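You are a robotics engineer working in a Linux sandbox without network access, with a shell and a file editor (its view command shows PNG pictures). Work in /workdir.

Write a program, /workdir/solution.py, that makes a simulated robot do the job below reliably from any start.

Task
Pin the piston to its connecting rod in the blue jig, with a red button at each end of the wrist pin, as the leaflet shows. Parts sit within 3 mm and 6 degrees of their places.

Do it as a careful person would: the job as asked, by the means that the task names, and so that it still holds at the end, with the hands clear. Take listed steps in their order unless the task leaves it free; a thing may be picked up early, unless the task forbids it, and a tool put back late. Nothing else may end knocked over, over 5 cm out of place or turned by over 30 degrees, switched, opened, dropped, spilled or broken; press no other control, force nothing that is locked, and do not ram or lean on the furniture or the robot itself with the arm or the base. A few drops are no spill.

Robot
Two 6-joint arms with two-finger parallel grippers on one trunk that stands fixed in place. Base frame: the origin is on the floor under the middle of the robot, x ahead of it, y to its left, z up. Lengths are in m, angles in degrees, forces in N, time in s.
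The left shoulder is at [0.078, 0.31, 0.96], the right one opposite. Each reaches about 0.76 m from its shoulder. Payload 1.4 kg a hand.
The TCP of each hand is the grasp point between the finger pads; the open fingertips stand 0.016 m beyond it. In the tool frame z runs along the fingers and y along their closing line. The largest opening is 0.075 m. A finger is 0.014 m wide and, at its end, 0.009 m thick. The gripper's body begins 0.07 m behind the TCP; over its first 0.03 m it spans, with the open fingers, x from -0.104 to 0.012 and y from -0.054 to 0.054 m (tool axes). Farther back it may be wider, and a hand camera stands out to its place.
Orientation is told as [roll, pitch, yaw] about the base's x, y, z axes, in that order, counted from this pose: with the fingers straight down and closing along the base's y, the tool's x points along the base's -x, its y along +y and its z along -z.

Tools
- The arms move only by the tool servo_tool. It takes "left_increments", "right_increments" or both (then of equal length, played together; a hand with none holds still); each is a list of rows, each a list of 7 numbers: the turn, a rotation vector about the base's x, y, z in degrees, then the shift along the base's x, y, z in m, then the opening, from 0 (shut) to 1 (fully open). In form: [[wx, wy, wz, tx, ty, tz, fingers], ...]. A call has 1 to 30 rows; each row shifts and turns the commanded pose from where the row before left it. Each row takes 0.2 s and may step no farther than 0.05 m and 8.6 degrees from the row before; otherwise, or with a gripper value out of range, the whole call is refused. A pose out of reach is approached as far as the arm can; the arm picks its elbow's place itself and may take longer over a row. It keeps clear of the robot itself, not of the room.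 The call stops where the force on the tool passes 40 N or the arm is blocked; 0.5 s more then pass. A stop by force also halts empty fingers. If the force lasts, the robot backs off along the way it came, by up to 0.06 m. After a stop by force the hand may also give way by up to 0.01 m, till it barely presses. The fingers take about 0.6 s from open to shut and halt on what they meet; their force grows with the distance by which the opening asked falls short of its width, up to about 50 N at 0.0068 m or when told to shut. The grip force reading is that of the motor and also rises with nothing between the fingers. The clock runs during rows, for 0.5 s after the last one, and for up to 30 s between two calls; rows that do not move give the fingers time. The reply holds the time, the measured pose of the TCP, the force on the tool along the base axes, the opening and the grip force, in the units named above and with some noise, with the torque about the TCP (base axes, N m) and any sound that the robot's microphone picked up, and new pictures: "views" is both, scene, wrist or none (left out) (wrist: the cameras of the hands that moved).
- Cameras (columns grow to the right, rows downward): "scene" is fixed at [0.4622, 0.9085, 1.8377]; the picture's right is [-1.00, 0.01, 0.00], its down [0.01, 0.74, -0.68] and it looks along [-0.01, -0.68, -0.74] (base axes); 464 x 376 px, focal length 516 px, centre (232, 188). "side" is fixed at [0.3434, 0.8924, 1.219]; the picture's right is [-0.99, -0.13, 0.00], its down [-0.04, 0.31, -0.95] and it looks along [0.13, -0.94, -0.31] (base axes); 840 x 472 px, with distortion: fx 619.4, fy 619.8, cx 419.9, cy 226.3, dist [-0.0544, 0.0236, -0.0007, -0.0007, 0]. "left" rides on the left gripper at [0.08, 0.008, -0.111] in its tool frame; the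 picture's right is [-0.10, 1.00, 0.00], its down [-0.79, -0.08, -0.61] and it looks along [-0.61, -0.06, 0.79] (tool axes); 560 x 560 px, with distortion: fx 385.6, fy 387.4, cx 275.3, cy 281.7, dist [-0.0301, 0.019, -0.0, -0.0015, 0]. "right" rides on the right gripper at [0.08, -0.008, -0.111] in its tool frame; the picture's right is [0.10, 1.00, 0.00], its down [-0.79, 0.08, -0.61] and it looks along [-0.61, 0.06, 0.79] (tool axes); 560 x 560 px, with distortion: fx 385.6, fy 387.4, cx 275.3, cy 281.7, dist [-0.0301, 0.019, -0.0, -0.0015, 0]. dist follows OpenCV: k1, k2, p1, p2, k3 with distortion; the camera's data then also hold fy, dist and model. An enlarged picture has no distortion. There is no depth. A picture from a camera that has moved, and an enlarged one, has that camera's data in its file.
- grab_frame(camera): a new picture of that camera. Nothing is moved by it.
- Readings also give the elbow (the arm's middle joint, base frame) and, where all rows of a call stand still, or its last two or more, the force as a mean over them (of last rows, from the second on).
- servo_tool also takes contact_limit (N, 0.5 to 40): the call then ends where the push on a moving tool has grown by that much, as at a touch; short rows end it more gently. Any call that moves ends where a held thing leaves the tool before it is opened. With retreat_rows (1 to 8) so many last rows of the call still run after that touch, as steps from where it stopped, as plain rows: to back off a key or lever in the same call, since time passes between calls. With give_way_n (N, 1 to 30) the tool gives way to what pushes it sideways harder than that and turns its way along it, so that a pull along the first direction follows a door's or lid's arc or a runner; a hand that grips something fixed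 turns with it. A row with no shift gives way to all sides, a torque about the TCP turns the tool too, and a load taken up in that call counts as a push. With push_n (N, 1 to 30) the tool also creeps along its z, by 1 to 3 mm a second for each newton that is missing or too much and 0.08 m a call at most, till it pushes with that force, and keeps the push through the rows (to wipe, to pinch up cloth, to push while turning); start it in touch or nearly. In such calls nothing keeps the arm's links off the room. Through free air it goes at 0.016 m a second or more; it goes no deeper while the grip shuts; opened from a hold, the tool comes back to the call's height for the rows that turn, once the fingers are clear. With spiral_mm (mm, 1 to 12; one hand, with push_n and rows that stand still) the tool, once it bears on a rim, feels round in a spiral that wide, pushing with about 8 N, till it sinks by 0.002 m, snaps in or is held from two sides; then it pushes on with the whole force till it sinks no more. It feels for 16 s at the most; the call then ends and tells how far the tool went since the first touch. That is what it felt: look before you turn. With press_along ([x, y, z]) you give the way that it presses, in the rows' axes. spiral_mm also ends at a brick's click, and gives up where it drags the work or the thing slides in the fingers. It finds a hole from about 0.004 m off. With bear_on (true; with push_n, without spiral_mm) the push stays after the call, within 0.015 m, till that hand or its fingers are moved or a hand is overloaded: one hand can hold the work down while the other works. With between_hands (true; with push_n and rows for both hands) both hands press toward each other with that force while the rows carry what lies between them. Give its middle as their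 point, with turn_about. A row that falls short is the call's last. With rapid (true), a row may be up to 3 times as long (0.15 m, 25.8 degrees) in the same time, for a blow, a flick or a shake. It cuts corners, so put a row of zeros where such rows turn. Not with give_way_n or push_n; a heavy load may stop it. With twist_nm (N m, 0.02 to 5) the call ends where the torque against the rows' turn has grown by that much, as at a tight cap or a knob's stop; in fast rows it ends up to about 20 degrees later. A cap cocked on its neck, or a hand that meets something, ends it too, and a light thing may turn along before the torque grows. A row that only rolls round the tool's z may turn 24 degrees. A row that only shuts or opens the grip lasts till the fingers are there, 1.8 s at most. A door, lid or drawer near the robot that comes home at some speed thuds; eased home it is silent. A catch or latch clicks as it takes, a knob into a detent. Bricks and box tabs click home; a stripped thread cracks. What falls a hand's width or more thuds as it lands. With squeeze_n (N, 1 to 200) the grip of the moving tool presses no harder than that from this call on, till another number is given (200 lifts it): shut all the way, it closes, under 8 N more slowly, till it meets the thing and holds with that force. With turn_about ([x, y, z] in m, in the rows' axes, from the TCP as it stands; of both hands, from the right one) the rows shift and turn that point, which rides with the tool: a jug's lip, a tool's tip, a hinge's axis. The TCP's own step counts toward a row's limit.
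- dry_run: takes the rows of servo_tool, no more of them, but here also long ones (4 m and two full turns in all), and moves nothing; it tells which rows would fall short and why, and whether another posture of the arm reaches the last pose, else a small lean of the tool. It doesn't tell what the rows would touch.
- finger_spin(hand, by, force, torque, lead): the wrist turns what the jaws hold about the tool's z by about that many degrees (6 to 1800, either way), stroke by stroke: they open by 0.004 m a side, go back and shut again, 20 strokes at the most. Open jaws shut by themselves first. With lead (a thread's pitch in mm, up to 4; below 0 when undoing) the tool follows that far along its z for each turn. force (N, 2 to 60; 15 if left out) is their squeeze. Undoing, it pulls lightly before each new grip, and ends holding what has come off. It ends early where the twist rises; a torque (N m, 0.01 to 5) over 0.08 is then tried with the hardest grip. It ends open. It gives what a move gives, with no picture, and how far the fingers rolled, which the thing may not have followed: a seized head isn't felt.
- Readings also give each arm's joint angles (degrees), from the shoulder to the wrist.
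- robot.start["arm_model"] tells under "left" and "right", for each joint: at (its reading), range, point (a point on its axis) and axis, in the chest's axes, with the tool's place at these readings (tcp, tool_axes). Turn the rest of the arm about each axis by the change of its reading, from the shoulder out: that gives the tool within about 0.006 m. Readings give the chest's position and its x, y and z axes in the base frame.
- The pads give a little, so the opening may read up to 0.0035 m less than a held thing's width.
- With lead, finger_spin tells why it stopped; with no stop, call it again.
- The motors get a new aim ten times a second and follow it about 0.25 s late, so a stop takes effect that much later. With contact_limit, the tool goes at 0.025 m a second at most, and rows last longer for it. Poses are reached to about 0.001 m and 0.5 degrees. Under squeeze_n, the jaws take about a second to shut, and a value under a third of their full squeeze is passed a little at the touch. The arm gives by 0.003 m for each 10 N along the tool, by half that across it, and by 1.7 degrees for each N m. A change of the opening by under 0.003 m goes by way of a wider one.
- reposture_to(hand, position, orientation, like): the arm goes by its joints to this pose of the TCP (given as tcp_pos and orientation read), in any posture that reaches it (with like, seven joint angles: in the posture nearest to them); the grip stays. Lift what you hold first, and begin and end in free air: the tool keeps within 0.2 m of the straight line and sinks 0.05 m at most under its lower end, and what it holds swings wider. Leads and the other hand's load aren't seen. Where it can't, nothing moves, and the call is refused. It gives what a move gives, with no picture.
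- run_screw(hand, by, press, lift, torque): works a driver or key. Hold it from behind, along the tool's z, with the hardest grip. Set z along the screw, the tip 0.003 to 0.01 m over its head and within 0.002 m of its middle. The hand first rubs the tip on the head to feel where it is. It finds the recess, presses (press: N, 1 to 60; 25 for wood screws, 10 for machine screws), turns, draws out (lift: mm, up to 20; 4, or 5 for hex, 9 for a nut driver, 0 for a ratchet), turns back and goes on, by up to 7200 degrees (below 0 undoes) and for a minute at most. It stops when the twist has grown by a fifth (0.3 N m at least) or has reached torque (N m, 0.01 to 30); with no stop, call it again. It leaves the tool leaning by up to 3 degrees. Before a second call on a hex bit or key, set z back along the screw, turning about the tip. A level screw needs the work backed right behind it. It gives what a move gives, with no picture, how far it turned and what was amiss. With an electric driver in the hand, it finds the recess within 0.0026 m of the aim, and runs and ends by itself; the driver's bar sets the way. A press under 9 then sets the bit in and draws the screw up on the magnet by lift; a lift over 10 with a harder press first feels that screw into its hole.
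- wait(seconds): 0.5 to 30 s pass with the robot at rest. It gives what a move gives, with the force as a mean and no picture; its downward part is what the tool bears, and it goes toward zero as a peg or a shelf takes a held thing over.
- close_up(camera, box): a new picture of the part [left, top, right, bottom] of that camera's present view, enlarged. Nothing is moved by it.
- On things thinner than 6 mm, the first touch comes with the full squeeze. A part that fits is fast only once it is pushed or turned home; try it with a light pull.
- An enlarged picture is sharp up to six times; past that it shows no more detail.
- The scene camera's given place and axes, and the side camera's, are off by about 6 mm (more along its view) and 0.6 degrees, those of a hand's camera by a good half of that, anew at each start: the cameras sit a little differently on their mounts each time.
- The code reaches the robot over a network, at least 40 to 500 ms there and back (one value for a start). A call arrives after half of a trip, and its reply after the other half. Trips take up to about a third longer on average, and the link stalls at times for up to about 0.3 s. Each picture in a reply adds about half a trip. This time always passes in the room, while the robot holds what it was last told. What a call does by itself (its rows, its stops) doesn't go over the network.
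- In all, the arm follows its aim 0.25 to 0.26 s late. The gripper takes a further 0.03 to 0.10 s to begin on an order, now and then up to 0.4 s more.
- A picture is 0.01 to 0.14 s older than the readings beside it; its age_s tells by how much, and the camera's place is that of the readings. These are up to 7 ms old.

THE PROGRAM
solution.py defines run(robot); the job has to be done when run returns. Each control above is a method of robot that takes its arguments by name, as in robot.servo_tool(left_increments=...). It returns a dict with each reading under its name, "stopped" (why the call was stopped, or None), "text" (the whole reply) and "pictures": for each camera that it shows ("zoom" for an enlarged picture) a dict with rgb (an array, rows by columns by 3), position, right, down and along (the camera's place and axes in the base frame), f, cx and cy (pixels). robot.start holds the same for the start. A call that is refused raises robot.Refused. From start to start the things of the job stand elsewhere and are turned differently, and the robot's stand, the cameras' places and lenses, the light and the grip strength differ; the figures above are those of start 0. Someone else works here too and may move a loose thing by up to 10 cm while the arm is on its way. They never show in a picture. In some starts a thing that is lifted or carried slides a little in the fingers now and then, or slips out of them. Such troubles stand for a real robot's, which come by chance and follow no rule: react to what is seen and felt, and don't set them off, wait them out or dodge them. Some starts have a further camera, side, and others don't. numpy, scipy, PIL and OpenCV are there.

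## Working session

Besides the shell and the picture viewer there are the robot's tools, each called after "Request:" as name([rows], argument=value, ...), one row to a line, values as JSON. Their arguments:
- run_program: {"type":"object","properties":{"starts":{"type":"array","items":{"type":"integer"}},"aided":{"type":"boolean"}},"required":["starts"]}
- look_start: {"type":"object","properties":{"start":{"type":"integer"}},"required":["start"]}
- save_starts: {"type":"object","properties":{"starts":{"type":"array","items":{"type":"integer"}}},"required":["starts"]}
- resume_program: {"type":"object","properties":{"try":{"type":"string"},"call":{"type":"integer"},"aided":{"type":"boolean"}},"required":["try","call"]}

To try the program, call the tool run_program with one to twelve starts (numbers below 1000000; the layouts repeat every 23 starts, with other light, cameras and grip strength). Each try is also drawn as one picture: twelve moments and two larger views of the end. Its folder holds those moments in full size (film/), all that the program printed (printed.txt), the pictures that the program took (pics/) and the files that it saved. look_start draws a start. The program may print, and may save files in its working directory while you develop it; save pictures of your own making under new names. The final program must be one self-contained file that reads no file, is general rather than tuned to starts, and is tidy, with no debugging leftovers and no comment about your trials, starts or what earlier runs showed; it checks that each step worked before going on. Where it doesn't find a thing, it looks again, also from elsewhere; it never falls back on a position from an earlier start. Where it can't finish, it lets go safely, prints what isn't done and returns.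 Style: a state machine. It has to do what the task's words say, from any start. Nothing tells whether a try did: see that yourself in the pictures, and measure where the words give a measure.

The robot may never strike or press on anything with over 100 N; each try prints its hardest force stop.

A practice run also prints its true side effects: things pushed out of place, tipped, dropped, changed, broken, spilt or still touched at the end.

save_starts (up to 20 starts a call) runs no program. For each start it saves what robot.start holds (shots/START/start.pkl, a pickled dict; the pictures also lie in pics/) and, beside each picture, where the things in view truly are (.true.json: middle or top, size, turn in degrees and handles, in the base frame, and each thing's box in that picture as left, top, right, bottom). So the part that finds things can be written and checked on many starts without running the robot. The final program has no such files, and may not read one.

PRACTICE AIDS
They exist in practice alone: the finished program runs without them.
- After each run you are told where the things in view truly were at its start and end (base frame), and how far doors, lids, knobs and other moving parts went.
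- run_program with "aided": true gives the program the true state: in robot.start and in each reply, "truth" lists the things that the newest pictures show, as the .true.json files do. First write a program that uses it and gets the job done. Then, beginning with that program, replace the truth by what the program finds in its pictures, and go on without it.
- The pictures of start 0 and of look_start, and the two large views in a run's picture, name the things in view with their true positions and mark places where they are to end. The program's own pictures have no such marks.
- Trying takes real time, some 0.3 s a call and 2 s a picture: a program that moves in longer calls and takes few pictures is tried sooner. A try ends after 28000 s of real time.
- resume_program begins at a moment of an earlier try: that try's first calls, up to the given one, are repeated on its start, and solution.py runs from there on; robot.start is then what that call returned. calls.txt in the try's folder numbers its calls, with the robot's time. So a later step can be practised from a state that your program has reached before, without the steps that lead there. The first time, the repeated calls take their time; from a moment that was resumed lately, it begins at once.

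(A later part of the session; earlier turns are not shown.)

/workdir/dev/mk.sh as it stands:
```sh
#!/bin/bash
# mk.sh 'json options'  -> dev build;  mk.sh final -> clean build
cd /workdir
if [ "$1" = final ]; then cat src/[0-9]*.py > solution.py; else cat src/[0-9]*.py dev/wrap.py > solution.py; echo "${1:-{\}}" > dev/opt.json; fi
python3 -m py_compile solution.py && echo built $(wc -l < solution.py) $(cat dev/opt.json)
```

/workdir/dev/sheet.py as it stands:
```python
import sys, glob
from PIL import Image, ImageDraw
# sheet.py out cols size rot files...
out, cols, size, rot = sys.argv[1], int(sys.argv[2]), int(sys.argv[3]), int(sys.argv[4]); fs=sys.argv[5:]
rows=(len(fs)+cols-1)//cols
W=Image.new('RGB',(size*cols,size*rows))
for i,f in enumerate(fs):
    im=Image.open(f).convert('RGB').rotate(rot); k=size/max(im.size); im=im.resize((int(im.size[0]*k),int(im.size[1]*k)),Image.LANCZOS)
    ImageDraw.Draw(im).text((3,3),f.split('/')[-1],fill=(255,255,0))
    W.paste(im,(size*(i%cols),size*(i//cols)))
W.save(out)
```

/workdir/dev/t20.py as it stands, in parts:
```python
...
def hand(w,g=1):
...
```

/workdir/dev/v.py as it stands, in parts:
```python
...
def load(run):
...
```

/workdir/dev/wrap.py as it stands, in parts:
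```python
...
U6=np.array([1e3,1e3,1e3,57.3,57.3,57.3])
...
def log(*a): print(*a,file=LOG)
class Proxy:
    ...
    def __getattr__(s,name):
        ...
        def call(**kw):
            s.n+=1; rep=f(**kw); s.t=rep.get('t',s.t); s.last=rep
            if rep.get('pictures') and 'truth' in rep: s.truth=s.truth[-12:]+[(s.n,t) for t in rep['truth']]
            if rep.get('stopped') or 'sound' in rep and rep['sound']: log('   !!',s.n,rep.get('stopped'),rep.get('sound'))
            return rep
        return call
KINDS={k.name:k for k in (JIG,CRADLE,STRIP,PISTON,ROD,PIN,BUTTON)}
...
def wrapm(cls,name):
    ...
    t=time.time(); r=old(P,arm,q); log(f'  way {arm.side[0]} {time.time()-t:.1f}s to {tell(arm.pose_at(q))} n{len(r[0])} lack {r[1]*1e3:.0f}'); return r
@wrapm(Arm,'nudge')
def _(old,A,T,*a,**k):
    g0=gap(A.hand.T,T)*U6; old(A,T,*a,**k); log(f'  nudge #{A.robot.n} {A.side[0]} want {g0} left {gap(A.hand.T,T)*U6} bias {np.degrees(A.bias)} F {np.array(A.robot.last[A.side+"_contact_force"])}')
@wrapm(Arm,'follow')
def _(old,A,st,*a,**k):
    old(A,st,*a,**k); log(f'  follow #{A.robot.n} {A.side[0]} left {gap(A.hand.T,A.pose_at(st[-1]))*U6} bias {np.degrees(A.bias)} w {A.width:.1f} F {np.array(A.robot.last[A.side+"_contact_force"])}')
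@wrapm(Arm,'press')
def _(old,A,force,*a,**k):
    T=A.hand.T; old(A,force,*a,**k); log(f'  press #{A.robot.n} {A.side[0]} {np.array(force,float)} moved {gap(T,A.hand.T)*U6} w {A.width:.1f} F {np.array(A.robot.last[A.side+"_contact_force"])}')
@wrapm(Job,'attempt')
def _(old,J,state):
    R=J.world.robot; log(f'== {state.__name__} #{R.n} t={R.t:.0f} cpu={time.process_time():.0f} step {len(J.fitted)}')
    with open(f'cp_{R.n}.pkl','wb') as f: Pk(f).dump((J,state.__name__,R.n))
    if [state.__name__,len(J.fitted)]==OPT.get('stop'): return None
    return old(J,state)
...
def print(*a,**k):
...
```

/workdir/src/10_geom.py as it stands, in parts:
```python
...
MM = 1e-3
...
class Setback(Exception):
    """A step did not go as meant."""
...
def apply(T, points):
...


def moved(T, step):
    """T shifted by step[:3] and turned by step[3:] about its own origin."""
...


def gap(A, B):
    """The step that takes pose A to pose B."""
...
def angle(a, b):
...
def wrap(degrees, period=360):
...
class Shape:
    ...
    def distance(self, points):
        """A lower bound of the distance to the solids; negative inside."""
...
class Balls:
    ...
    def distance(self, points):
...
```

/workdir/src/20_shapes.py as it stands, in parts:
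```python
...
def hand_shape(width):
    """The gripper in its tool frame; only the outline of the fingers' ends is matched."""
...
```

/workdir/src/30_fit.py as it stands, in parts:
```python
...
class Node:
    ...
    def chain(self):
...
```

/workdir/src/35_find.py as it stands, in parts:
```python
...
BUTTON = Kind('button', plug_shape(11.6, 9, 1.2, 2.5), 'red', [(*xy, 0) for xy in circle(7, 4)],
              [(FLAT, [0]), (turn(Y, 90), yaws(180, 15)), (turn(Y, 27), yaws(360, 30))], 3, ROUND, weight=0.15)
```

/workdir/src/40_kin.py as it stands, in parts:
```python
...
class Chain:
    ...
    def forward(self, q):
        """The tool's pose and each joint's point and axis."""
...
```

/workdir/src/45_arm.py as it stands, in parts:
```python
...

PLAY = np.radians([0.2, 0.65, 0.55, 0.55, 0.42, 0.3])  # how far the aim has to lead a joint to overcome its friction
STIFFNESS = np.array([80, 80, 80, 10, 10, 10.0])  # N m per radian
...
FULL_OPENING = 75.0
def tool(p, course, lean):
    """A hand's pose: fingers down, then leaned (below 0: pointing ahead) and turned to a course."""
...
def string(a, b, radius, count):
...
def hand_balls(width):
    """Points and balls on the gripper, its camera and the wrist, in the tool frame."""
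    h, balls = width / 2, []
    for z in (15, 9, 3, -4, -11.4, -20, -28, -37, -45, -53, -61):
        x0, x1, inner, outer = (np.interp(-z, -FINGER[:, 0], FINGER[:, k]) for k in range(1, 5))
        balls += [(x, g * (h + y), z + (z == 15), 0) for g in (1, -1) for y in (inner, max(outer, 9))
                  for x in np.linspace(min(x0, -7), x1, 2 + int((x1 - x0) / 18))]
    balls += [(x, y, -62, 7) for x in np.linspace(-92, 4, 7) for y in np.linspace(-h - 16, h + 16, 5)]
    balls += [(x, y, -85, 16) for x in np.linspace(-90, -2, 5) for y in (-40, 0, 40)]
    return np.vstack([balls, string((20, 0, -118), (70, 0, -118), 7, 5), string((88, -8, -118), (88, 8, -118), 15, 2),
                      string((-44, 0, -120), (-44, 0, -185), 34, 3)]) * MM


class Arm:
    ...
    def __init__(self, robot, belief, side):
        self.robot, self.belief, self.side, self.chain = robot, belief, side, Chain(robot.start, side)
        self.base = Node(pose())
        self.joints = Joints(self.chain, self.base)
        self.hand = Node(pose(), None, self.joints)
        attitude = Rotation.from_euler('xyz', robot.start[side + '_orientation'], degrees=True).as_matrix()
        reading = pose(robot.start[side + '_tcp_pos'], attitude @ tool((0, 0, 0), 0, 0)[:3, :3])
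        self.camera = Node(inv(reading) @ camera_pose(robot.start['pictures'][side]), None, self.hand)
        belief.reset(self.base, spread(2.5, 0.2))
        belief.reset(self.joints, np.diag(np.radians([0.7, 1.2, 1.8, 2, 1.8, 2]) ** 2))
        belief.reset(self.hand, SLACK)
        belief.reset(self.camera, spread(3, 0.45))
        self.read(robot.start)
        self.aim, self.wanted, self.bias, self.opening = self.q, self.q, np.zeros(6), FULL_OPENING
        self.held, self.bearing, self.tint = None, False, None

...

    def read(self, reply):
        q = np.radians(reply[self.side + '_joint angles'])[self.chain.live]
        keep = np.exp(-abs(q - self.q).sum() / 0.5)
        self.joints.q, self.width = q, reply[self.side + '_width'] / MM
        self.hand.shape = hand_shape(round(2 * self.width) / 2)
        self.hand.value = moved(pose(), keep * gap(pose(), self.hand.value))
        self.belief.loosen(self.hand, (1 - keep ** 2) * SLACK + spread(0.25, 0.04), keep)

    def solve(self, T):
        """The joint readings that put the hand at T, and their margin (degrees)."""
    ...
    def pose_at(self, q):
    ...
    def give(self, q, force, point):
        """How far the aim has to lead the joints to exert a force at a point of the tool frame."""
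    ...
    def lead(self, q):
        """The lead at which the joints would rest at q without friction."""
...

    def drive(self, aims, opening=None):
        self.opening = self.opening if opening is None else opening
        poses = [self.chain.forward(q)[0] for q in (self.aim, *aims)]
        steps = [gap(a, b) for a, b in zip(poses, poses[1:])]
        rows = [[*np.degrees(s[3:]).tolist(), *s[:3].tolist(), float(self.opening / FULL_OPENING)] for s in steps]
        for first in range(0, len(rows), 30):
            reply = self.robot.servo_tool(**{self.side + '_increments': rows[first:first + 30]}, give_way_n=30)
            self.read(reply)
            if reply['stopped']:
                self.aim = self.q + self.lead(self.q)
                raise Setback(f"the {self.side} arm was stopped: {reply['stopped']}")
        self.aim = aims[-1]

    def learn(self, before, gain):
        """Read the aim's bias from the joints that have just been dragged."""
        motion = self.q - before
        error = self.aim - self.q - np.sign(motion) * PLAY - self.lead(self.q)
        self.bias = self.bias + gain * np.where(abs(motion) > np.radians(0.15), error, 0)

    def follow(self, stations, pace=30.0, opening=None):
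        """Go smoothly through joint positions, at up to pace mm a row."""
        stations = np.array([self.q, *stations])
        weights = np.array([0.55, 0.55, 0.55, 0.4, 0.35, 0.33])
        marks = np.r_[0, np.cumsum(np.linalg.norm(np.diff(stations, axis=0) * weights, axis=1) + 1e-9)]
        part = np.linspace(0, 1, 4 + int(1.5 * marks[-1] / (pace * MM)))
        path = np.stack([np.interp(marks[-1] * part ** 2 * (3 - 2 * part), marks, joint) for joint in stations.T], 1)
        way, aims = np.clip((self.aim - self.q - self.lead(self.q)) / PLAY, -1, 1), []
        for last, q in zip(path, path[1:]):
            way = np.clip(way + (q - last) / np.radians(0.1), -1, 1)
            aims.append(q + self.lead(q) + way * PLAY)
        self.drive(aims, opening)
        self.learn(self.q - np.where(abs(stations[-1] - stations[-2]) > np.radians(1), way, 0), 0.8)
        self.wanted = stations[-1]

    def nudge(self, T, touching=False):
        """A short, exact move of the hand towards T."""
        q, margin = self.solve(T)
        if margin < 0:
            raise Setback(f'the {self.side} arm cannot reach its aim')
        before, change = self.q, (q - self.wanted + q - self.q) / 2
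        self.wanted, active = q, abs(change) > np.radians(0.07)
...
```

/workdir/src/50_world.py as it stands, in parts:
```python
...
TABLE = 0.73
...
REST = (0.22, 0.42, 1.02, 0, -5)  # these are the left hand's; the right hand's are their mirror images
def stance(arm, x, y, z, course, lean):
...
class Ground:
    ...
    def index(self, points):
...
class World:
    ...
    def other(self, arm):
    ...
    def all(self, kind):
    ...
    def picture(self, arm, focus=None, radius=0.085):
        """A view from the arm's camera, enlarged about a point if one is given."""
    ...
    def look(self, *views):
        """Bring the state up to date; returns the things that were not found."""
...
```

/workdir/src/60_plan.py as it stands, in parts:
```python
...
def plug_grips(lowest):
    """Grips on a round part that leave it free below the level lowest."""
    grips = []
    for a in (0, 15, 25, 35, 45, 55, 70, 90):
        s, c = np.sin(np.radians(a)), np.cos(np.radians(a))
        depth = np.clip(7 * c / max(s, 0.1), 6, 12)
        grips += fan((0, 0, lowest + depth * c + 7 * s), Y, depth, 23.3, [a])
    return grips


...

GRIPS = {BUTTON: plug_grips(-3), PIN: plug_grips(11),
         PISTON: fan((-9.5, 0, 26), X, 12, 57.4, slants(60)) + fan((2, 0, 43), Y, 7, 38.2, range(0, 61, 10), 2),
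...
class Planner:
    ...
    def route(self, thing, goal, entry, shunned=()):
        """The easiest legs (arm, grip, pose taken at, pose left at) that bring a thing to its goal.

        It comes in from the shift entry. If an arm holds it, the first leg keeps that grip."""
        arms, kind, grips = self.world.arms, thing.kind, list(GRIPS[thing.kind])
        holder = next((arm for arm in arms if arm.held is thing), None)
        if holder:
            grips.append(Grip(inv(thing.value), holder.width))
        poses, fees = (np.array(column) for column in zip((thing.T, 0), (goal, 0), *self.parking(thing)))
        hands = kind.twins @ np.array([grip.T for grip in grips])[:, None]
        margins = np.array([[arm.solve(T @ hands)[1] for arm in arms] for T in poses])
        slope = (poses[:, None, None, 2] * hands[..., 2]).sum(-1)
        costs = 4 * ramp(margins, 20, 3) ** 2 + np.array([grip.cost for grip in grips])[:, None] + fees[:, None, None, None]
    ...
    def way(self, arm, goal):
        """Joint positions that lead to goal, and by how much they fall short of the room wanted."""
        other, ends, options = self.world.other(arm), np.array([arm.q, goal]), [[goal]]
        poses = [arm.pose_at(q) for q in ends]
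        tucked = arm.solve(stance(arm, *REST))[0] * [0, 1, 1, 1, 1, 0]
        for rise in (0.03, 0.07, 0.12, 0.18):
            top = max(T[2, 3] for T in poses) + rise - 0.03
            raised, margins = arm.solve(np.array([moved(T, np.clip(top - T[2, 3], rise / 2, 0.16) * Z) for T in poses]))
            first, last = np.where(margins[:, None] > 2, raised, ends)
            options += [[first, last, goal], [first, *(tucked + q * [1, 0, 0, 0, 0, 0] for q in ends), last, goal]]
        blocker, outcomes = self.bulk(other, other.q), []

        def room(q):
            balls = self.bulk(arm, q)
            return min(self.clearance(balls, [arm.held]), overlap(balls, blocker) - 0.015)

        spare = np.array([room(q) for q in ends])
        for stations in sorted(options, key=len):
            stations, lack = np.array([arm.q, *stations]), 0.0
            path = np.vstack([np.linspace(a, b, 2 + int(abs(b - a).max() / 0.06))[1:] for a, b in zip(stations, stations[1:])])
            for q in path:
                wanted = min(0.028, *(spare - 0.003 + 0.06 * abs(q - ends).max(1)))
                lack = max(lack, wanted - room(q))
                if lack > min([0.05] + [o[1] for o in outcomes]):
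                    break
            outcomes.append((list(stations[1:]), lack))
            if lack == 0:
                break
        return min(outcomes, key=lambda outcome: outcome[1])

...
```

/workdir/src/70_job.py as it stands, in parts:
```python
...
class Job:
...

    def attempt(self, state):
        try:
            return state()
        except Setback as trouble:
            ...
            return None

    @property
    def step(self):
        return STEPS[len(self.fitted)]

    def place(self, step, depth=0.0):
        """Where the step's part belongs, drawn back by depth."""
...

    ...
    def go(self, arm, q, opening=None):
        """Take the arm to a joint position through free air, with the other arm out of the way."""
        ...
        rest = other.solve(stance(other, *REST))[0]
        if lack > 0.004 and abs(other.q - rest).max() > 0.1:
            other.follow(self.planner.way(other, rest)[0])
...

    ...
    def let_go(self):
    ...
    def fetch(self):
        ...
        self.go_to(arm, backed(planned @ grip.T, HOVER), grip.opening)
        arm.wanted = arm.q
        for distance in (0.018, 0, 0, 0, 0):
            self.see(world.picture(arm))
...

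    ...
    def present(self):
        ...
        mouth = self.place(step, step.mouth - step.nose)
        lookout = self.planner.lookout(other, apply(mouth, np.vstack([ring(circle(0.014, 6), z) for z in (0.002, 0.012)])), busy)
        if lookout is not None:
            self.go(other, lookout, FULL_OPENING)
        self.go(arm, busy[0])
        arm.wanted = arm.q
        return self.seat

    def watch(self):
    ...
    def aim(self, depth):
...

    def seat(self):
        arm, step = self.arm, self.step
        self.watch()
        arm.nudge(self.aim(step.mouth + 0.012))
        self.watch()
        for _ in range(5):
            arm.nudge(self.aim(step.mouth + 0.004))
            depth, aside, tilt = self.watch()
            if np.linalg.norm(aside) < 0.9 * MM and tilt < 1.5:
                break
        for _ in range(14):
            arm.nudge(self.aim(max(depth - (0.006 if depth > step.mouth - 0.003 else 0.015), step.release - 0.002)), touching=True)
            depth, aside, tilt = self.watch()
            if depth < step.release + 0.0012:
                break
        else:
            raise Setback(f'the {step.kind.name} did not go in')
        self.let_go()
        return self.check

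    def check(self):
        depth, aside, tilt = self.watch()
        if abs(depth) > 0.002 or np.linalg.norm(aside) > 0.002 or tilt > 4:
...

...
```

```bash
cd /workdir; python3 - <<'EOF'
p='/workdir/src/45_arm.py'; s=open(p).read()
i=s.index('    def drive(self')
s=s[:i]+'''    def drive(self, aims, opening=None):
        self.opening = self.opening if opening is None else opening
        poses, rows = [self.chain.forward(q)[0] for q in (self.aim, *aims)], []
        for step in map(gap, poses, poses[1:]):
            parts = 1 + int(max(np.linalg.norm(step[:3]) / 0.048, np.linalg.norm(step[3:]) / 0.145))
            rows += [[*np.degrees(step[3:] / parts).tolist(), *(step[:3] / parts).tolist(), float(self.opening / FULL_OPENING)]] * parts
        for last in range(len(rows) % 30 or 30, len(rows) + 1, 30):
            reply = self.robot.servo_tool(**{self.side + '_increments': rows[max(last - 30, 0):last]}, give_way_n=30)
            self.read(reply)
            if reply['stopped']:
                self.aim = self.q + self.lead(self.q)
                raise Setback(f"the {self.side} arm was stopped: {reply['stopped']}")
        self.aim = aims[-1]

    def follow(self, stations, pace=30.0, opening=None, force=None, point=(0, 0, 0)):
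        """Go smoothly through joint positions at up to pace mm a row, and shake off the joints' friction at the end.

        With a force the hand is expected to touch something, and presses on it at a point of the tool frame."""
        stations = np.array([self.q, *stations])
        marks = np.r_[0, np.cumsum(np.linalg.norm(np.diff(stations, axis=0) * LEVERS, axis=1) + 1e-9)]
        part = np.linspace(0, 1, 3 + int(1.5 * marks[-1] / (pace * MM)))
        path = np.stack([np.interp(marks[-1] * part ** 2 * (3 - 2 * part), marks, joint) for joint in stations.T], 1)
        push = 0 if force is None else self.give(path[-1], np.asarray(force, float), point)
        way, aims = np.zeros(6), []
        for last, q in zip(path, path[1:]):
            way = np.clip(way + (q - last) / np.radians(0.3), -1, 1)
            aims.append(q + self.lead(q) + way * PLAY)
        rest = path[-1] + self.lead(path[-1]) + push
        self.drive([*aims, *(rest + SHAKE), rest], opening)
        if force is None:
            self.bias = self.bias + 0.8 * np.clip(path[-1] - self.q, -0.015, 0.015)

    def nudge(self, T, force=None, point=(0, 0, 0)):
        """A short, exact move of the hand to T."""
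        q, margin = self.solve(T)
        if margin < 0:
            raise Setback(f'the {self.side} arm cannot reach its aim')
        self.follow([q], 8, force=force, point=point)

    def press(self, force, point=(0, 0, 0)):
        """Exert a force from where the hand stands."""
        self.follow([self.q], force=force, point=point)

    def set_fingers(self, width):
        """Work the fingers while the arm stays as it is."""
        self.drive([self.q + self.lead(self.q) + 0.03 * (-1) ** k * PLAY for k in range(8)], width)
'''
s=s.replace("PLAY = np.radians([0.2, 0.65, 0.55, 0.55, 0.42, 0.3])  # how far the aim has to lead a joint to overcome its friction",
"""PLAY = np.radians([0.18, 0.95, 0.49, 0.5, 0.36, 0.28])  # how far the aim has to lead a joint to overcome its friction
SHAKE = np.outer(np.linspace(2.6, 0.9, 16) * (-1) ** np.arange(16), PLAY * [1, 1, -1, -1, 1, 1])  # dies away in the middle of that play
LEVERS = np.array([0.55, 0.55, 0.55, 0.4, 0.35, 0.33])  # roughly how far the hand goes for each radian""")
s=s.replace("self.aim, self.wanted, self.bias, self.opening = self.q, self.q, np.zeros(6), FULL_OPENING","self.aim, self.bias, self.opening = self.q, np.zeros(6), FULL_OPENING")
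s=s.replace("string((88, -8, -118), (88, 8, -118), 15, 2)","string((88, -8, -118), (88, 8, -118), 12, 2)")
open(p,'w').write(s)
p='/workdir/src/70_job.py'; s=open(p).read()
s=s.replace("        arm.wanted = arm.q\n","")
open(p,'w').write(s)
p='/workdir/dev/wrap.py'; s=open(p).read()
s=s.replace("            return rep\n        return call","""            if name in ('servo_tool','wait'):
                odd=[l for l in rep['text'].split('\\n') if l and not l.startswith(('t:','left_','right_','chest','left joints allow','right joints allow','truth'))]
                if odd: log('   TEXT',s.n,' | '.join(odd)[:400])
            return rep
        return call""")
i=s.index("@wrapm(Arm,'nudge')"); j=s.index("@wrapm(Job,'attempt')")
s=s[:i]+'''@wrapm(Arm,'follow')
def _(old,A,st,*a,**k):
    T=A.pose_at(st[-1]); g0=gap(A.hand.T,T)*U6
    try: old(A,st,*a,**k)
    finally:
        g=gap(A.hand.T,T)*U6; f=k.get('force')
        log(f'  move #{A.robot.n} {A.side[0]} want {g0[:3]} left {g[:3]} {np.linalg.norm(g[3:]):.1f}d bias {np.degrees(A.bias)}',*(['push',np.array(f,float)] if f is not None else []),f'w{A.width:.1f}')
        DATA.write(json.dumps([A.side,A.q.tolist(),A.aim.tolist(),f is not None,A.held.kind.name if A.bearing else None,A.held.value.tolist() if A.bearing else None])+'\\n')
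DATA=open('moves.txt','w',buffering=1)
'''+s[j:]
open(p,'w').write(s)
EOF
cat > dev/s2.py <<'EOF'
W=JOB.world; L,Rr=W.arms; rng=np.random.default_rng(0)
for A in W.arms: A.bias=A.bias*0
for P in (tool((0.55,0.1,0.9),-25,-35),tool((0.38,0.2,0.92),-20,0)):
    L.follow([L.solve(P)[0]])
    for n,a,b,sg in ((16,2.6,0.9,[1,1,-1,-1,1,1]),(10,2.4,1.0,[1,1,-1,-1,1,1]),(24,2.4,0.8,[1,1,-1,-1,1,1]),(16,2.0,0.7,[1,1,-1,-1,1,1]),(16,2.6,0.9,[1,1,-1,1,-1,1])):
        SHAKE=np.outer(np.linspace(a,b,n)*(-1)**np.arange(n),PLAY*sg); E=[]
        for k in range(11):
            T=moved(P,np.r_[rng.normal(0,0.002,3),rng.normal(0,0.005,3)]); q=L.solve(T)[0]; L.nudge(T); E.append(np.r_[gap(L.pose_at(L.q),L.pose_at(q))*U6,np.degrees(q-L.q)])
        log('SHAKE',n,a,b,sg,np.array2string(np.sqrt((np.array(E)[1:]**2).mean(0)),precision=2))
L.follow([L.solve(stance(L,*REST))[0]])
for course,lean,x in ((90,20,0.4),(90,35,0.4),(90,43,0.4),(90,52,0.4)):
    T=tool((x,-0.27,0.80),course,lean); q,m=Rr.solve(T)
    if m<2: log('skip',course,lean); continue
    Rr.follow([Rr.solve(moved(T,0.04*Z))[0],q]); W.look(W.picture(Rr))
    Rr.follow([Rr.solve(moved(T,-0.07*Z))[0]],5,force=-2*Z); W.look(W.picture(Rr)); H=Rr.hand.T
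    b=hand_balls(75); zs=apply(H,b[:,:3])[:,2]-b[:,3]-TABLE
    log('SUPPORT',course,lean,'down in tool',-H[2,:3]*100,'tcp height %.1f'%((H[2,3]-TABLE)*1e3),'model gap %.1f'%(zs.min()*1e3),b[zs.argmin()]*1e3)
    Rr.follow([Rr.solve(moved(T,0.04*Z))[0]])
try: Rr.follow([Rr.solve(tool((0.40,0.05,1.0),60,-20))[0]]); L.follow([L.solve(tool((0.40,0.05,1.0),-60,-20))[0]])
except Setback as e: log(e)
EOF
dev/mk.sh '{"resume":"/workdir/runs/016_start99/cp_28.pkl","script":"/workdir/dev/s2.py"}'
```

```text
built 1840 {"resume":"/workdir/runs/016_start99/cp_28.pkl","script":"/workdir/dev/s2.py"}
```

Request:
resume_program(try="016_start99", call=28)

```text
start 99: the program ran to its end; ended at 875 s after 154 calls; force stops 0; side effects: none; picture: runs/019_start99/film.png
truly, at the start (base frame, m): red pin button middle [0.461, 0.208, 0.741], turned -95.0 degrees; forged piston middle [0.518, 0.348, 0.78], turned -2.0 degrees; bushed connecting rod middle [0.369, -0.091, 0.742], turned -16.0 degrees; steel wrist pin middle [0.331, 0.1, 0.761], turned -19.0 degrees; red pin button middle [0.464, 0.044, 0.739], turned -80.0 degrees; scrap tray middle [0.425, 0.53, 0.744], turned -90.0 degrees
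truly, at the end (base frame, m): red pin button middle [0.461, 0.208, 0.741], turned -95.0 degrees; forged piston middle [0.518, 0.348, 0.78], turned -2.0 degrees; bushed connecting rod middle [0.369, -0.091, 0.742], turned -16.0 degrees; steel wrist pin middle [0.331, 0.1, 0.761], turned -19.0 degrees; red pin button middle [0.464, 0.044, 0.739], turned -80.0 degrees; piston leaflet middle [0.777, 0.019, 0.863], turned -105.0 degrees
```

```bash
cd /workdir; grep -E "SUPPORT|skip|!!|Error|SHAKE|TEXT" runs/019*/log.txt | cut -c1-450| tail -24; tail -3 runs/019*/log.txt
```

```text
SHAKE 16 2.6 0.9 [1, 1, -1, -1, 1, 1] [0.48 0.37 0.95 0.04 0.18 0.12 0.04 0.13 0.19 0.22 0.1  0.08]
SHAKE 10 2.4 1.0 [1, 1, -1, -1, 1, 1] [0.76 0.44 0.71 0.08 0.2  0.14 0.06 0.13 0.13 0.23 0.09 0.11]
SHAKE 24 2.4 0.8 [1, 1, -1, -1, 1, 1] [0.36 0.43 0.7  0.09 0.15 0.19 0.06 0.09 0.15 0.17 0.2  0.16]
SHAKE 16 2.0 0.7 [1, 1, -1, -1, 1, 1] [0.64 0.58 0.67 0.09 0.12 0.15 0.08 0.12 0.2  0.13 0.12 0.14]
SHAKE 16 2.6 0.9 [1, 1, -1, 1, -1, 1] [0.76 1.01 1.22 0.14 0.21 0.12 0.1  0.1  0.13 0.16 0.12 0.11]
SHAKE 16 2.6 0.9 [1, 1, -1, -1, 1, 1] [0.48 0.56 0.37 0.12 0.11 0.21 0.11 0.05 0.1  0.12 0.11 0.16]
SHAKE 10 2.4 1.0 [1, 1, -1, -1, 1, 1] [0.5  0.44 0.45 0.14 0.1  0.19 0.09 0.09 0.15 0.13 0.13 0.16]
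SHAKE 24 2.4 0.8 [1, 1, -1, -1, 1, 1] [0.63 0.56 0.44 0.15 0.17 0.19 0.05 0.09 0.12 0.18 0.15 0.19]
SHAKE 16 2.0 0.7 [1, 1, -1, -1, 1, 1] [0.77 0.53 0.41 0.12 0.18 0.19 0.08 0.1  0.13 0.16 0.13 0.16]
SHAKE 16 2.6 0.9 [1, 1, -1, 1, -1, 1] [0.72 0.66 0.57 0.1  0.19 0.16 0.11 0.06 0.12 0.21 0.08 0.13]
SUPPORT 90 20 down in tool [-37.2  -0.3  92.8] tcp height 17.9 model gap 0.3 [ -7.  -46.5  16.    0. ]
SUPPORT 90 35 down in tool [-60.2  -0.7  79.9] tcp height 23.1 model gap 5.7 [ -7.  -46.5  16.    0. ]
SUPPORT 90 43 down in tool [-61.3   0.5  79. ] tcp height 24.1 model gap 6.9 [-7.  46.5 16.   0. ]
SUPPORT 90 52 down in tool [-60.7  -0.   79.5] tcp height 23.5 model gap 6.5 [ -7.  -46.5  16.    0. ]
   TEXT 182 left hand out of reach, approached as far as the arm can: row 4 (row 4: the arm would meet the robot's body; short by 0.01 m and 1.0 degrees)
   TEXT 182 left hand out of reach, approached as far as the arm can: row 4 (row 4: the arm would meet the robot's body; short by 0.01 m and 1.0 degrees)
  move #182 l want [ 178.2 -369.4  -19.5] left [ -22.2 -103.7   -6.6] 13.7d bias [ 0.7  0.2 -0.5 -0.3 -0.8  0.3] w74.4
end 182 874.4 8.782726925
```

```bash
cd /workdir; grep -B5 -E "SUPPORT" runs/019*/log.txt | grep -v look | cut -c1-200 | tail -16; python3 - <<'EOF'
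exec(open('/workdir/dev/v.py').read())
st=load('014_start100')[0]; print(st['arm_model']['right']['range'])
EOF
ls runs/019*/film | tail -3
```

```text
  move #151 l want [-162.3  220.6   99.5] left [-1.8  0.6  0.5] 0.2d bias [ 0.  -0.5  0.2  0.4 -0.1 -0.4] w75.0
  move #153 r want [ 188.6  141.3 -214.1] left [0.2 1.9 0.9] 0.5d bias [ 0.3 -0.2  0.1 -0.1  0.1 -0.1] w75.0
  move #156 r want [  0.2   1.9 -69.1] left [ -1.3  -1.7 -17.9] 2.2d bias [ 0.3 -0.2  0.1 -0.1  0.1 -0.1] push [-0. -0. -2.] w75.0
SUPPORT 90 20 down in tool [-37.2  -0.3  92.8] tcp height 17.9 model gap 0.3 [ -7.  -46.5  16.    0. ]
  move #158 r want [-1.3 -1.7 92.1] left [-0.7 -0.8  0.9] 0.5d bias [ 0.2 -0.3  0.1  0.1  0.2  0.3] w75.0
  move #159 r want [ -0.7  -0.8 -39.1] left [-0.8  1.2  0.2] 0.1d bias [ 0.4 -0.2 -0.   0.3  0.1  0.4] w75.0
  move #162 r want [ -0.8   1.2 -69.8] left [ -2.4  -2.3 -23.1] 2.7d bias [ 0.4 -0.2 -0.   0.3  0.1  0.4] push [-0. -0. -2.] w75.0
SUPPORT 90 35 down in tool [-60.2  -0.7  79.9] tcp height 23.1 model gap 5.7 [ -7.  -46.5  16.    0. ]
  move #164 r want [-2.4 -2.3 86.9] left [0.9 0.3 0.1] 0.1d bias [ 0.3 -0.  -0.4  0.6  0.   0.4] w75.0
  move #165 r want [  0.9   0.3 -39.9] left [-0.3 -0.1 -0.1] 0.2d bias [ 0.4  0.1 -0.5  0.8  0.   0.5] w75.0
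  move #168 r want [ -0.3  -0.1 -70.1] left [ -4.   -0.3 -24.1] 5.3d bias [ 0.4  0.1 -0.5  0.8  0.   0.5] push [-0. -0. -2.] w75.0
SUPPORT 90 43 down in tool [-61.3   0.5  79. ] tcp height 24.1 model gap 6.9 [-7.  46.5 16.   0. ]
  move #170 r want [-4.  -0.3 85.9] left [-0.2 -0.7 -1.1] 6.9d bias [ 1.   0.8 -1.1  1.4  0.7  1.2] w75.0
  move #172 r want [ -0.2  -0.7 -41.1] left [-0.8 -4.4 -0.2] 6.1d bias [ 1.2  1.4 -1.8  2.1  1.4  1.9] w75.0
  move #176 r want [ -0.8  -4.4 -70.2] left [ -6.7  -8.3 -23.5] 15.0d bias [ 1.2  1.4 -1.8  2.1  1.4  1.9] push [-0. -0. -2.] w75.0
SUPPORT 90 52 down in tool [-60.7  -0.   79.5] tcp height 23.5 model gap 6.5 [ -7.  -46.5  16.    0. ]
[[-148.0, 173.0], [-88.0, 118.0], [0.0, 0.0], [2.0, 175.0], [-88.0, 88.0], [2.0, 178.0], [-118.0, 118.0]]
09_626s.png
10_778s.png
11_875s.png
```

```bash
cd /workdir; sed -i 's/SHAKE = np.outer(np.linspace(2.6, 0.9, 16) \* (-1) \*\* np.arange(16)/SHAKE = np.outer(np.linspace(2.3, 0.85, 12) * (-1) ** np.arange(12)/' src/45_arm.py
cat > dev/s2.py <<'EOF'
W=JOB.world; L,Rr=W.arms; rng=np.random.default_rng(0)
for A in W.arms: A.bias=A.bias*0
def dry(A,T):
    g=gap(A.chain.forward(A.aim)[0],A.chain.forward(A.solve(T)[0])[0]); t=time.time()
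    r=W.robot.dry_run(**{A.side+'_increments':[[*np.degrees(g[3:]).tolist(),*g[:3].tolist(),1.0]]}); log('DRY',np.degrees(A.solve(T)[0]),{k:v for k,v in r.items() if k!='pictures'},time.time()-t)
L.follow([L.solve(tool((0.45,-0.1,0.9),-100,-55))[0]])
for course,lean,x in ((90,28,0.42),(90,35,0.42),(90,43,0.42)):
    T=tool((x,-0.40,0.80),course,lean); q,m=Rr.solve(T)
    Rr.follow([Rr.solve(moved(T,0.04*Z))[0],q]); W.look(W.picture(Rr))
    Rr.follow([Rr.solve(moved(T,-0.06*Z))[0]],5,force=-2*Z); v=W.picture(L,Rr.hand.p,0.13); W.look(W.picture(Rr)); H=Rr.hand.T
    cv2.imwrite(f'c{lean}.jpg',v.rgb[::-1,::-1,::-1])
    b=hand_balls(75); zs=apply(H,b[:,:3])[:,2]-b[:,3]-TABLE
    log('SUPPORT',course,lean,'down in tool',-H[2,:3]*100,'tcp height %.1f'%((H[2,3]-TABLE)*1e3),'model gap %.1f'%(zs.min()*1e3),b[zs.argmin()]*1e3)
    Rr.follow([Rr.solve(moved(T,0.04*Z))[0]])
for lean in (43,47,52,60): dry(Rr,tool((0.4,-0.27,0.84),90,lean))
EOF
dev/mk.sh '{"resume":"/workdir/runs/016_start99/cp_28.pkl","script":"/workdir/dev/s2.py"}'
```

```text
built 1840 {"resume":"/workdir/runs/016_start99/cp_28.pkl","script":"/workdir/dev/s2.py"}
```

Request:
resume_program(try="016_start99", call=28)

```text
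start 99: the program ran to its end; ended at 204 s after 29 calls; force stops 0; side effects: none; picture: runs/020_start99/film.png
truly, at the start (base frame, m): red pin button middle [0.461, 0.208, 0.741], turned -95.0 degrees; forged piston middle [0.518, 0.348, 0.78], turned -2.0 degrees; bushed connecting rod middle [0.369, -0.091, 0.742], turned -16.0 degrees; steel wrist pin middle [0.331, 0.1, 0.761], turned -19.0 degrees; red pin button middle [0.464, 0.044, 0.739], turned -80.0 degrees; scrap tray middle [0.425, 0.53, 0.744], turned -90.0 degrees
truly, at the end (base frame, m): red pin button middle [0.461, 0.208, 0.741], turned -95.0 degrees; forged piston middle [0.518, 0.348, 0.78], turned -2.0 degrees; bushed connecting rod middle [0.369, -0.091, 0.742], turned -16.0 degrees; steel wrist pin middle [0.331, 0.1, 0.761], turned -19.0 degrees; red pin button middle [0.464, 0.044, 0.739], turned -80.0 degrees; piston leaflet middle [0.777, 0.019, 0.863], turned -105.0 degrees
```

```bash
cd /workdir; grep -E "SUPPORT|skip|!!|Error|DRY|TEXT" runs/020*/log.txt | cut -c1-500| tail -24; cd runs/020*;  python3 ../../dev/sheet.py ../../pics/a.png 3 400 0 c28.jpg c35.jpg c43.jpg
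```

```text
SUPPORT 90 28 down in tool [-49.1  -0.5  87.1] tcp height 21.0 model gap 3.4 [ -7.  -46.5  16.    0. ]
SUPPORT 90 35 down in tool [-59.8  -0.5  80.1] tcp height 24.1 model gap 6.8 [ -7.  -46.5  16.    0. ]
SUPPORT 90 43 down in tool [-68.2  -0.8  73.1] tcp height 30.4 model gap 5.5 [-92.  -53.5 -62.    7. ]
DRY [ 27.5  46.1  92.5  63.5 128.6 -57. ] {'stopped': None, 'text': 'right hand would fall short: row 1 (row 1: the arm would meet the other arm; short by 0.07 m and 0.0 degrees; no clear posture reaches the last pose from here; it does with the tool turned by [30.0, 1.0, 0.0] degrees about the base axes)', 'right hand would fall short': 'row 1 (row 1: the arm would meet the other arm; short by 0.07 m and 0.0 degrees; no clear posture reaches the last pose from here; it does with the tool turned
DRY [ 28.3  49.   90.4  66.3 131.5 -54.2] {'stopped': None, 'text': 'right hand would fall short: row 1 (row 1: the arm would meet the other arm; short by 0.073 m and 2.0 degrees; no clear posture reaches the last pose from here)', 'right hand would fall short': 'row 1 (row 1: the arm would meet the other arm; short by 0.073 m and 2.0 degrees; no clear posture reaches the last pose from here)'} 0.5739350318908691
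DRY [ 29.1  52.8  87.6  70.3 134.9 -50.3] {'stopped': None, 'text': 'right hand would fall short: row 1 (row 1: the arm would meet the other arm; short by 0.076 m and 5.0 degrees; no clear posture reaches the last pose from here)', 'right hand would fall short': 'row 1 (row 1: the arm would meet the other arm; short by 0.076 m and 5.0 degrees; no clear posture reaches the last pose from here)'} 0.5387747287750244
DRY [ 30.2  59.3  82.5  78.  140.  -43.2] {'stopped': None, 'text': 'right hand would fall short: row 1 (row 1: the arm would meet the other arm; short by 0.078 m and 9.0 degrees; no clear posture reaches the last pose from here)', 'right hand would fall short': 'row 1 (row 1: the arm would meet the other arm; short by 0.078 m and 9.0 degrees; no clear posture reaches the last pose from here)'} 0.5491988658905029
```

View /workdir/pics/a.png

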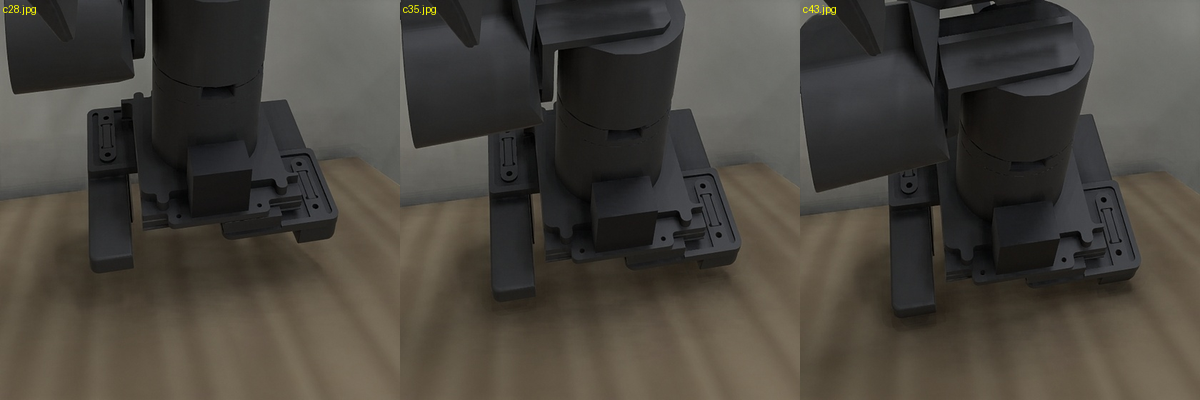

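```bash
cd /workdir; cat > dev/s2.py <<'EOF'
import re
W=JOB.world; L,Rr=W.arms
def dry(A,qs):
    P=[A.chain.forward(q)[0] for q in (A.aim,*qs)]
    r=W.robot.dry_run(**{A.side+'_increments':[[*np.degrees(g[3:]).tolist(),*g[:3].tolist(),1.0] for g in map(gap,P,P[1:])]})['text']
    m=re.findall(r'row (\d): ([^;]*); short by ([\d.]+) m and ([\d.]+) deg',r)
    return '-' if not m else ','.join(f'{"!" if a=="1" else ""}{float(d):.0f}'+(f'/{float(c)*1e3:.0f}' if float(c)>0.003 else '') for a,b,c,d in m)
for A in (Rr,L):
  for q4 in ((-50,10,50,84) if A is Rr else (50,)):
    for q5 in (20,160):
        log('MAP',A.side,q4,q5,' '.join(f'{q6}:'+dry(A,np.radians([[0,25,95,q4,90,q6],[0,25,95,q4,q5,q6]])) for q6 in range(-110,111,20)))
EOF
dev/mk.sh '{"resume":"/workdir/runs/016_start99/cp_28.pkl","script":"/workdir/dev/s2.py"}'
```

```text
built 1840 {"resume":"/workdir/runs/016_start99/cp_28.pkl","script":"/workdir/dev/s2.py"}
```

Request:
resume_program(try="016_start99", call=28)

```text
start 99: the program ran to its end; ended at 151 s after 120 calls; force stops 0; side effects: none; picture: runs/021_start99/film.png
truly, at the start (base frame, m): red pin button middle [0.461, 0.208, 0.741], turned -95.0 degrees; forged piston middle [0.518, 0.348, 0.78], turned -2.0 degrees; bushed connecting rod middle [0.369, -0.091, 0.742], turned -16.0 degrees; steel wrist pin middle [0.331, 0.1, 0.761], turned -19.0 degrees; red pin button middle [0.464, 0.044, 0.739], turned -80.0 degrees; scrap tray middle [0.425, 0.53, 0.744], turned -90.0 degrees
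truly, at the end (base frame, m): red pin button middle [0.461, 0.208, 0.741], turned -95.0 degrees; forged piston middle [0.518, 0.348, 0.78], turned -2.0 degrees; bushed connecting rod middle [0.369, -0.091, 0.742], turned -16.0 degrees; steel wrist pin middle [0.331, 0.1, 0.761], turned -19.0 degrees; red pin button middle [0.464, 0.044, 0.739], turned -80.0 degrees; scrap tray middle [0.425, 0.53, 0.744], turned -90.0 degrees; black cover nut middle [0.507, 0.677, 0.827], turned -90.0 degrees
```

```bash
cd /workdir; grep -E "MAP|Error" runs/021*/log.txt | cut -c1-300| tail -24
```

```text
MAP right -50 20 -110:- -90:- -70:- -50:- -30:- -10:- 10:- 30:- 50:- 70:- 90:- 110:-
MAP right -50 160 -110:- -90:- -70:- -50:- -30:- -10:- 10:- 30:- 50:- 70:- 90:- 110:-
MAP right 10 20 -110:- -90:- -70:- -50:- -30:- -10:- 10:- 30:- 50:- 70:- 90:- 110:-
MAP right 10 160 -110:- -90:- -70:- -50:- -30:- -10:- 10:- 30:- 50:- 70:- 90:- 110:-
MAP right 50 20 -110:- -90:- -70:- -50:- -30:- -10:- 10:- 30:- 50:- 70:- 90:- 110:-
MAP right 50 160 -110:- -90:- -70:- -50:- -30:- -10:- 10:- 30:- 50:- 70:- 90:- 110:-
MAP right 84 20 -110:58/164 -90:57/163 -70:57/163 -50:57/160 -30:57/158 -10:56/156 10:56/154 30:55/151 50:55/152 70:55/154 90:55/155 110:55/154
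MAP right 84 160 -110:55/154 -90:55/155 -70:55/154 -50:55/153 -30:55/150 -10:55/149 10:56/154 30:56/157 50:57/160 70:57/162 90:57/163 110:57/163
MAP left 50 20 -110:- -90:- -70:- -50:- -30:- -10:- 10:- 30:- 50:- 70:- 90:- 110:-
MAP left 50 160 -110:- -90:- -70:- -50:- -30:- -10:- 10:- 30:- 50:- 70:- 90:- 110:-
```

```bash
cd /workdir; python3 - <<'EOF'
s=open('/workdir/dev/s2.py').read()
s=s[:s.index('for A in (Rr,L)')].replace("return '-' if","global TX; TX=r if m else TX\n    return '-' if")+'''TX=''
for q4 in (-84,-70,56,62,68,74,80,86):
    log('MAP',q4,' '.join(f'{q5}:'+dry(Rr,np.radians([[0,25,95,q4,90,0],[0,25,95,q4,q5,0]])) for q5 in (60,100,110,120,130,140,150,165)))
log('MAP',TX)
'''
open('/workdir/dev/s2.py','w').write(s)
EOF
```

```text
(no output)
```

Request:
resume_program(try="016_start99", call=28)

```text
start 99: the program ran to its end; ended at 129 s after 64 calls; force stops 0; side effects: none; picture: runs/022_start99/film.png
truly, at the start (base frame, m): red pin button middle [0.461, 0.208, 0.741], turned -95.0 degrees; forged piston middle [0.518, 0.348, 0.78], turned -2.0 degrees; bushed connecting rod middle [0.369, -0.091, 0.742], turned -16.0 degrees; steel wrist pin middle [0.331, 0.1, 0.761], turned -19.0 degrees; red pin button middle [0.464, 0.044, 0.739], turned -80.0 degrees; scrap tray middle [0.425, 0.53, 0.744], turned -90.0 degrees
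truly, at the end (base frame, m): red pin button middle [0.461, 0.208, 0.741], turned -95.0 degrees; forged piston middle [0.518, 0.348, 0.78], turned -2.0 degrees; bushed connecting rod middle [0.369, -0.091, 0.742], turned -16.0 degrees; steel wrist pin middle [0.331, 0.1, 0.761], turned -19.0 degrees; red pin button middle [0.464, 0.044, 0.739], turned -80.0 degrees; scrap tray middle [0.425, 0.53, 0.744], turned -90.0 degrees; black cover nut middle [0.507, 0.677, 0.827], turned -90.0 degrees
```

```bash
cd /workdir; grep -E "MAP|Error" runs/022*/log.txt | cut -c1-300| tail -24
```

```text
MAP -84 60:- 100:- 110:- 120:- 130:- 140:- 150:- 165:58/158
MAP -70 60:- 100:- 110:- 120:- 130:- 140:- 150:- 165:-
MAP 56 60:- 100:- 110:- 120:- 130:- 140:- 150:- 165:-
MAP 62 60:- 100:- 110:- 120:- 130:- 140:- 150:- 165:-
MAP 68 60:- 100:- 110:- 120:- 130:- 140:- 150:- 165:-
MAP 74 60:- 100:- 110:- 120:- 130:- 140:- 150:- 165:-
MAP 80 60:- 100:- 110:- 120:- 130:- 140:- 150:- 165:39/105
MAP 86 60:- 100:- 110:- 120:- 130:- 140:39/110 150:52/143 165:69/187
MAP right hand would fall short: row 2 (row 2: joint 4 at its end (1 is at the shoulder); short by 0.187 m and 69.0 degrees; another posture of the arm reaches the last pose)
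```

```bash
cd /workdir; python3 - <<'EOF'
s=open('/workdir/dev/s2.py').read()
s=s[:s.index("TX=''")]+'''TX=''
for q in ([27.5,46.1,92.5,63.5,128.6,-57],[29.1,52.8,87.6,70.3,134.9,-50.3],[30.2,59.3,82.5,78,140,-43.2]):
    log('MAP',q,dry(Rr,np.radians([[29,35,95,50,110,-50],q])),TX)
Rr.follow([Rr.solve(tool((0.4,-0.27,0.87),90,35))[0]])
for lean in (40,44,48,52,56,60):
    q=Rr.solve(tool((0.4,-0.27,0.87),90,lean))[0]; Rr.follow([q]); log('MAP',lean,np.degrees(q),np.degrees(Rr.q-q),W.robot.last['right_torque'])
'''
open('/workdir/dev/s2.py','w').write(s)
EOF
```

```text
(no output)
```

Request:
resume_program(try="016_start99", call=28)

```text
start 99: the program ran to its end; ended at 145 s after 11 calls; force stops 0; side effects: none; picture: runs/023_start99/film.png
truly, at the start (base frame, m): red pin button middle [0.461, 0.208, 0.741], turned -95.0 degrees; forged piston middle [0.518, 0.348, 0.78], turned -2.0 degrees; bushed connecting rod middle [0.369, -0.091, 0.742], turned -16.0 degrees; steel wrist pin middle [0.331, 0.1, 0.761], turned -19.0 degrees; red pin button middle [0.464, 0.044, 0.739], turned -80.0 degrees; scrap tray middle [0.425, 0.53, 0.744], turned -90.0 degrees
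truly, at the end (base frame, m): red pin button middle [0.461, 0.208, 0.741], turned -95.0 degrees; forged piston middle [0.518, 0.348, 0.78], turned -2.0 degrees; bushed connecting rod middle [0.369, -0.091, 0.742], turned -16.0 degrees; steel wrist pin middle [0.331, 0.1, 0.761], turned -19.0 degrees; red pin button middle [0.464, 0.044, 0.739], turned -80.0 degrees; scrap tray middle [0.425, 0.53, 0.744], turned -90.0 degrees; black cover nut middle [0.507, 0.677, 0.827], turned -90.0 degrees
```

```bash
cd /workdir; grep -E "MAP|Error|TEXT" runs/023*/log.txt | cut -c1-300| tail -24
```

```text
MAP [27.5, 46.1, 92.5, 63.5, 128.6, -57] - 
MAP [29.1, 52.8, 87.6, 70.3, 134.9, -50.3] - 
MAP [30.2, 59.3, 82.5, 78, 140, -43.2] - 
MAP 40 [ 26.8  40.5  92.4  66.7 126.4 -59. ] [-0.  -0.1  0.   0.2 -0.2 -0.2] [0.01, -0.01, -0.03]
MAP 44 [ 27.7  43.2  90.7  69.1 129.3 -56.3] [ 0.  -0.1  0.1  0.1  0.1  0.1] [-0.02, 0.01, 0.01]
MAP 48 [ 28.5  46.   88.9  71.8 132.2 -53.4] [ 0.  -0.1  0.  -0.1  0.   0. ] [0.02, 0.02, 0.03]
MAP 52 [ 29.1  48.9  86.9  74.8 134.9 -50.3] [-0.  -0.1  0.3 -0.  -0.   0. ] [0.02, -0.01, 0.04]
MAP 56 [ 29.7  51.9  84.9  78.2 137.5 -46.9] [ 0.  -0.   0.1 -0.2  0.1  0. ] [0.0, -0.08, -0.01]
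MAP 60 [ 30.1  55.1  82.6  81.9 140.  -43.2] [-0.  -0.  -0.4  0.3 -0.1  0. ] [0.07, -0.08, -0.05]
```

```bash
cd /workdir; python3 - <<'EOF'
p='/workdir/src/45_arm.py'; s=open(p).read()
i=s.index("    h, balls = width / 2, []"); j=s.index("    balls += [(x, y, -62, 7)")
s=s[:i]+'''    h, balls = width / 2, []
    for z in (16, 11, 5.7, -1, -9, -18, -27, -36, -46, -54, -61):
        back, inner, outer = (np.interp(z, (-61, -46, 5.7, 16), row) for row in ((-98, -94, -33, -9), (2, 2, 0.5, 0), (26, 26, 9, 9)))
        balls += [(x, g * (h + y), z, 0) for g in (1, -1) for y in (inner, outer) for x in np.linspace(back, 6.5, 2 + int(-back / 16))]
'''+s[j:]
s=s.replace('''        if force is None:
            self.bias = self.bias + 0.8 * np.clip(path[-1] - self.q, -0.015, 0.015)
''','''        if force is None and not self.touching:
            self.bias = self.bias + 0.8 * (path[-1] - self.q)
''')
s=s.replace('''        self.hand.shape = hand_shape(''','''        self.force = np.array(reply[self.side + '_contact_force'])
        self.hand.shape = hand_shape(''')
s=s.replace('''    def read(self, reply):''','''    @property
    def touching(self):
        return np.linalg.norm(self.force + self.bearing * (self.held.kind.weight * Z if self.held else 0)) > 4.5

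    def read(self, reply):''')
open(p,'w').write(s)

p='/workdir/src/60_plan.py'; s=open(p).read()
s=s.replace("(0, 15, 25, 35, 45, 55, 70, 90)","(0, 15, 25, 35, 45, 55, 65, 75, 90)")
s=s.replace('''GRIPS = {BUTTON''','''def encloses(kind, grip):
    """Whether the hand fits round the thing."""
    balls = hand_balls(round(grip.width + 5))
    return (kind.shape.distance(apply(grip.T, balls[:, :3])) > balls[:, 3]).all()


GRIPS = {BUTTON''')
s=s.replace("list(GRIPS[thing.kind])","[grip for grip in GRIPS[thing.kind] if encloses(thing.kind, grip)]")
s=s.replace("spare = np.array([room(q) for q in ends])","spare = np.array([room(arm.q), max(room(goal), 0)])")
open(p,'w').write(s)

p='/workdir/src/70_job.py'; s=open(p).read()
s=s.replace("if lack > 0.004 and abs(other.q - rest).max() > 0.1:","if lack > 0.004 and other.held is None and abs(other.q - rest).max() > 0.1:")
s=s.replace('''        lookout = self.planner.lookout(other''','''        self.go(arm, busy[0])
        lookout = self.planner.lookout(other''')
s=s.replace('''FULL_OPENING)
        self.go(arm, busy[0])
''','''FULL_OPENING)
''')
i=s.index("    def seat(self):"); j=s.index("    def check(self):")
s=s[:i]+'''    def seat(self):
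        arm, step = self.arm, self.step
        self.watch()
        arm.nudge(self.aim(step.mouth + 0.012))
        self.watch()
        for _ in range(4):
            arm.nudge(self.aim(step.mouth + 0.005))
            depth, aside, tilt = self.watch()
            if np.linalg.norm(aside) < 1.2 * MM and tilt < 1.5:
                break
        for _ in range(10):
            inside = depth < step.mouth - 0.003
            arm.nudge(self.aim(max(depth - 0.015 if inside else step.mouth - 0.005, step.release - 0.002)), force=0 * Z)
            depth, aside, tilt = self.watch()
            if depth < step.release + 0.0015:
                break
        else:
            raise Setback(f'the {step.kind.name} did not go in')
        self.let_go()
        return self.check

'''+s[j:]
open(p,'w').write(s)
p='/workdir/dev/wrap.py'; s=open(p).read()
s=s.replace("{np.linalg.norm(g[3:]):.1f}d bias {np.degrees(A.bias)}'","{np.linalg.norm(g[3:]):.1f}d bias {np.degrees(A.bias)} F {A.force}'")
s=s.replace("if A.bearing else None])+","if A.bearing else None,A.force.tolist(),A.robot.last[A.side+'_torque']])+")
open(p,'w').write(s)
EOF
python3 - <<'EOF'
exec(open('/workdir/dev/v.py').read())
for k,gs in GRIPS.items(): print(k.name,len(gs),[(round(g.width),round(angle(g.T[:3,2],-Z)),'camlow' if g.T[2,0]<0 else '') for g in gs if not encloses(k,g)])
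EOF
dev/mk.sh
```

```text
button 18 []
pin 18 []
piston 40 [(38, 0, ''), (38, 10, 'camlow')]
rod 38 [(25, 40, ''), (25, 30, ''), (25, 20, 'camlow'), (25, 10, 'camlow'), (25, 0, ''), (25, 10, ''), (25, 20, ''), (25, 30, ''), (25, 40, ''), (50, 0, ''), (50, 10, 'camlow'), (50, 20, 'camlow'), (50, 30, ''), (50, 30, 'camlow'), (50, 40, ''), (50, 40, 'camlow'), (50, 0, ''), (50, 10, 'camlow'), (50, 20, 'camlow'), (50, 30, 'camlow'), (50, 30, ''), (50, 40, 'camlow'), (50, 40, '')]
built 1851 {}
```

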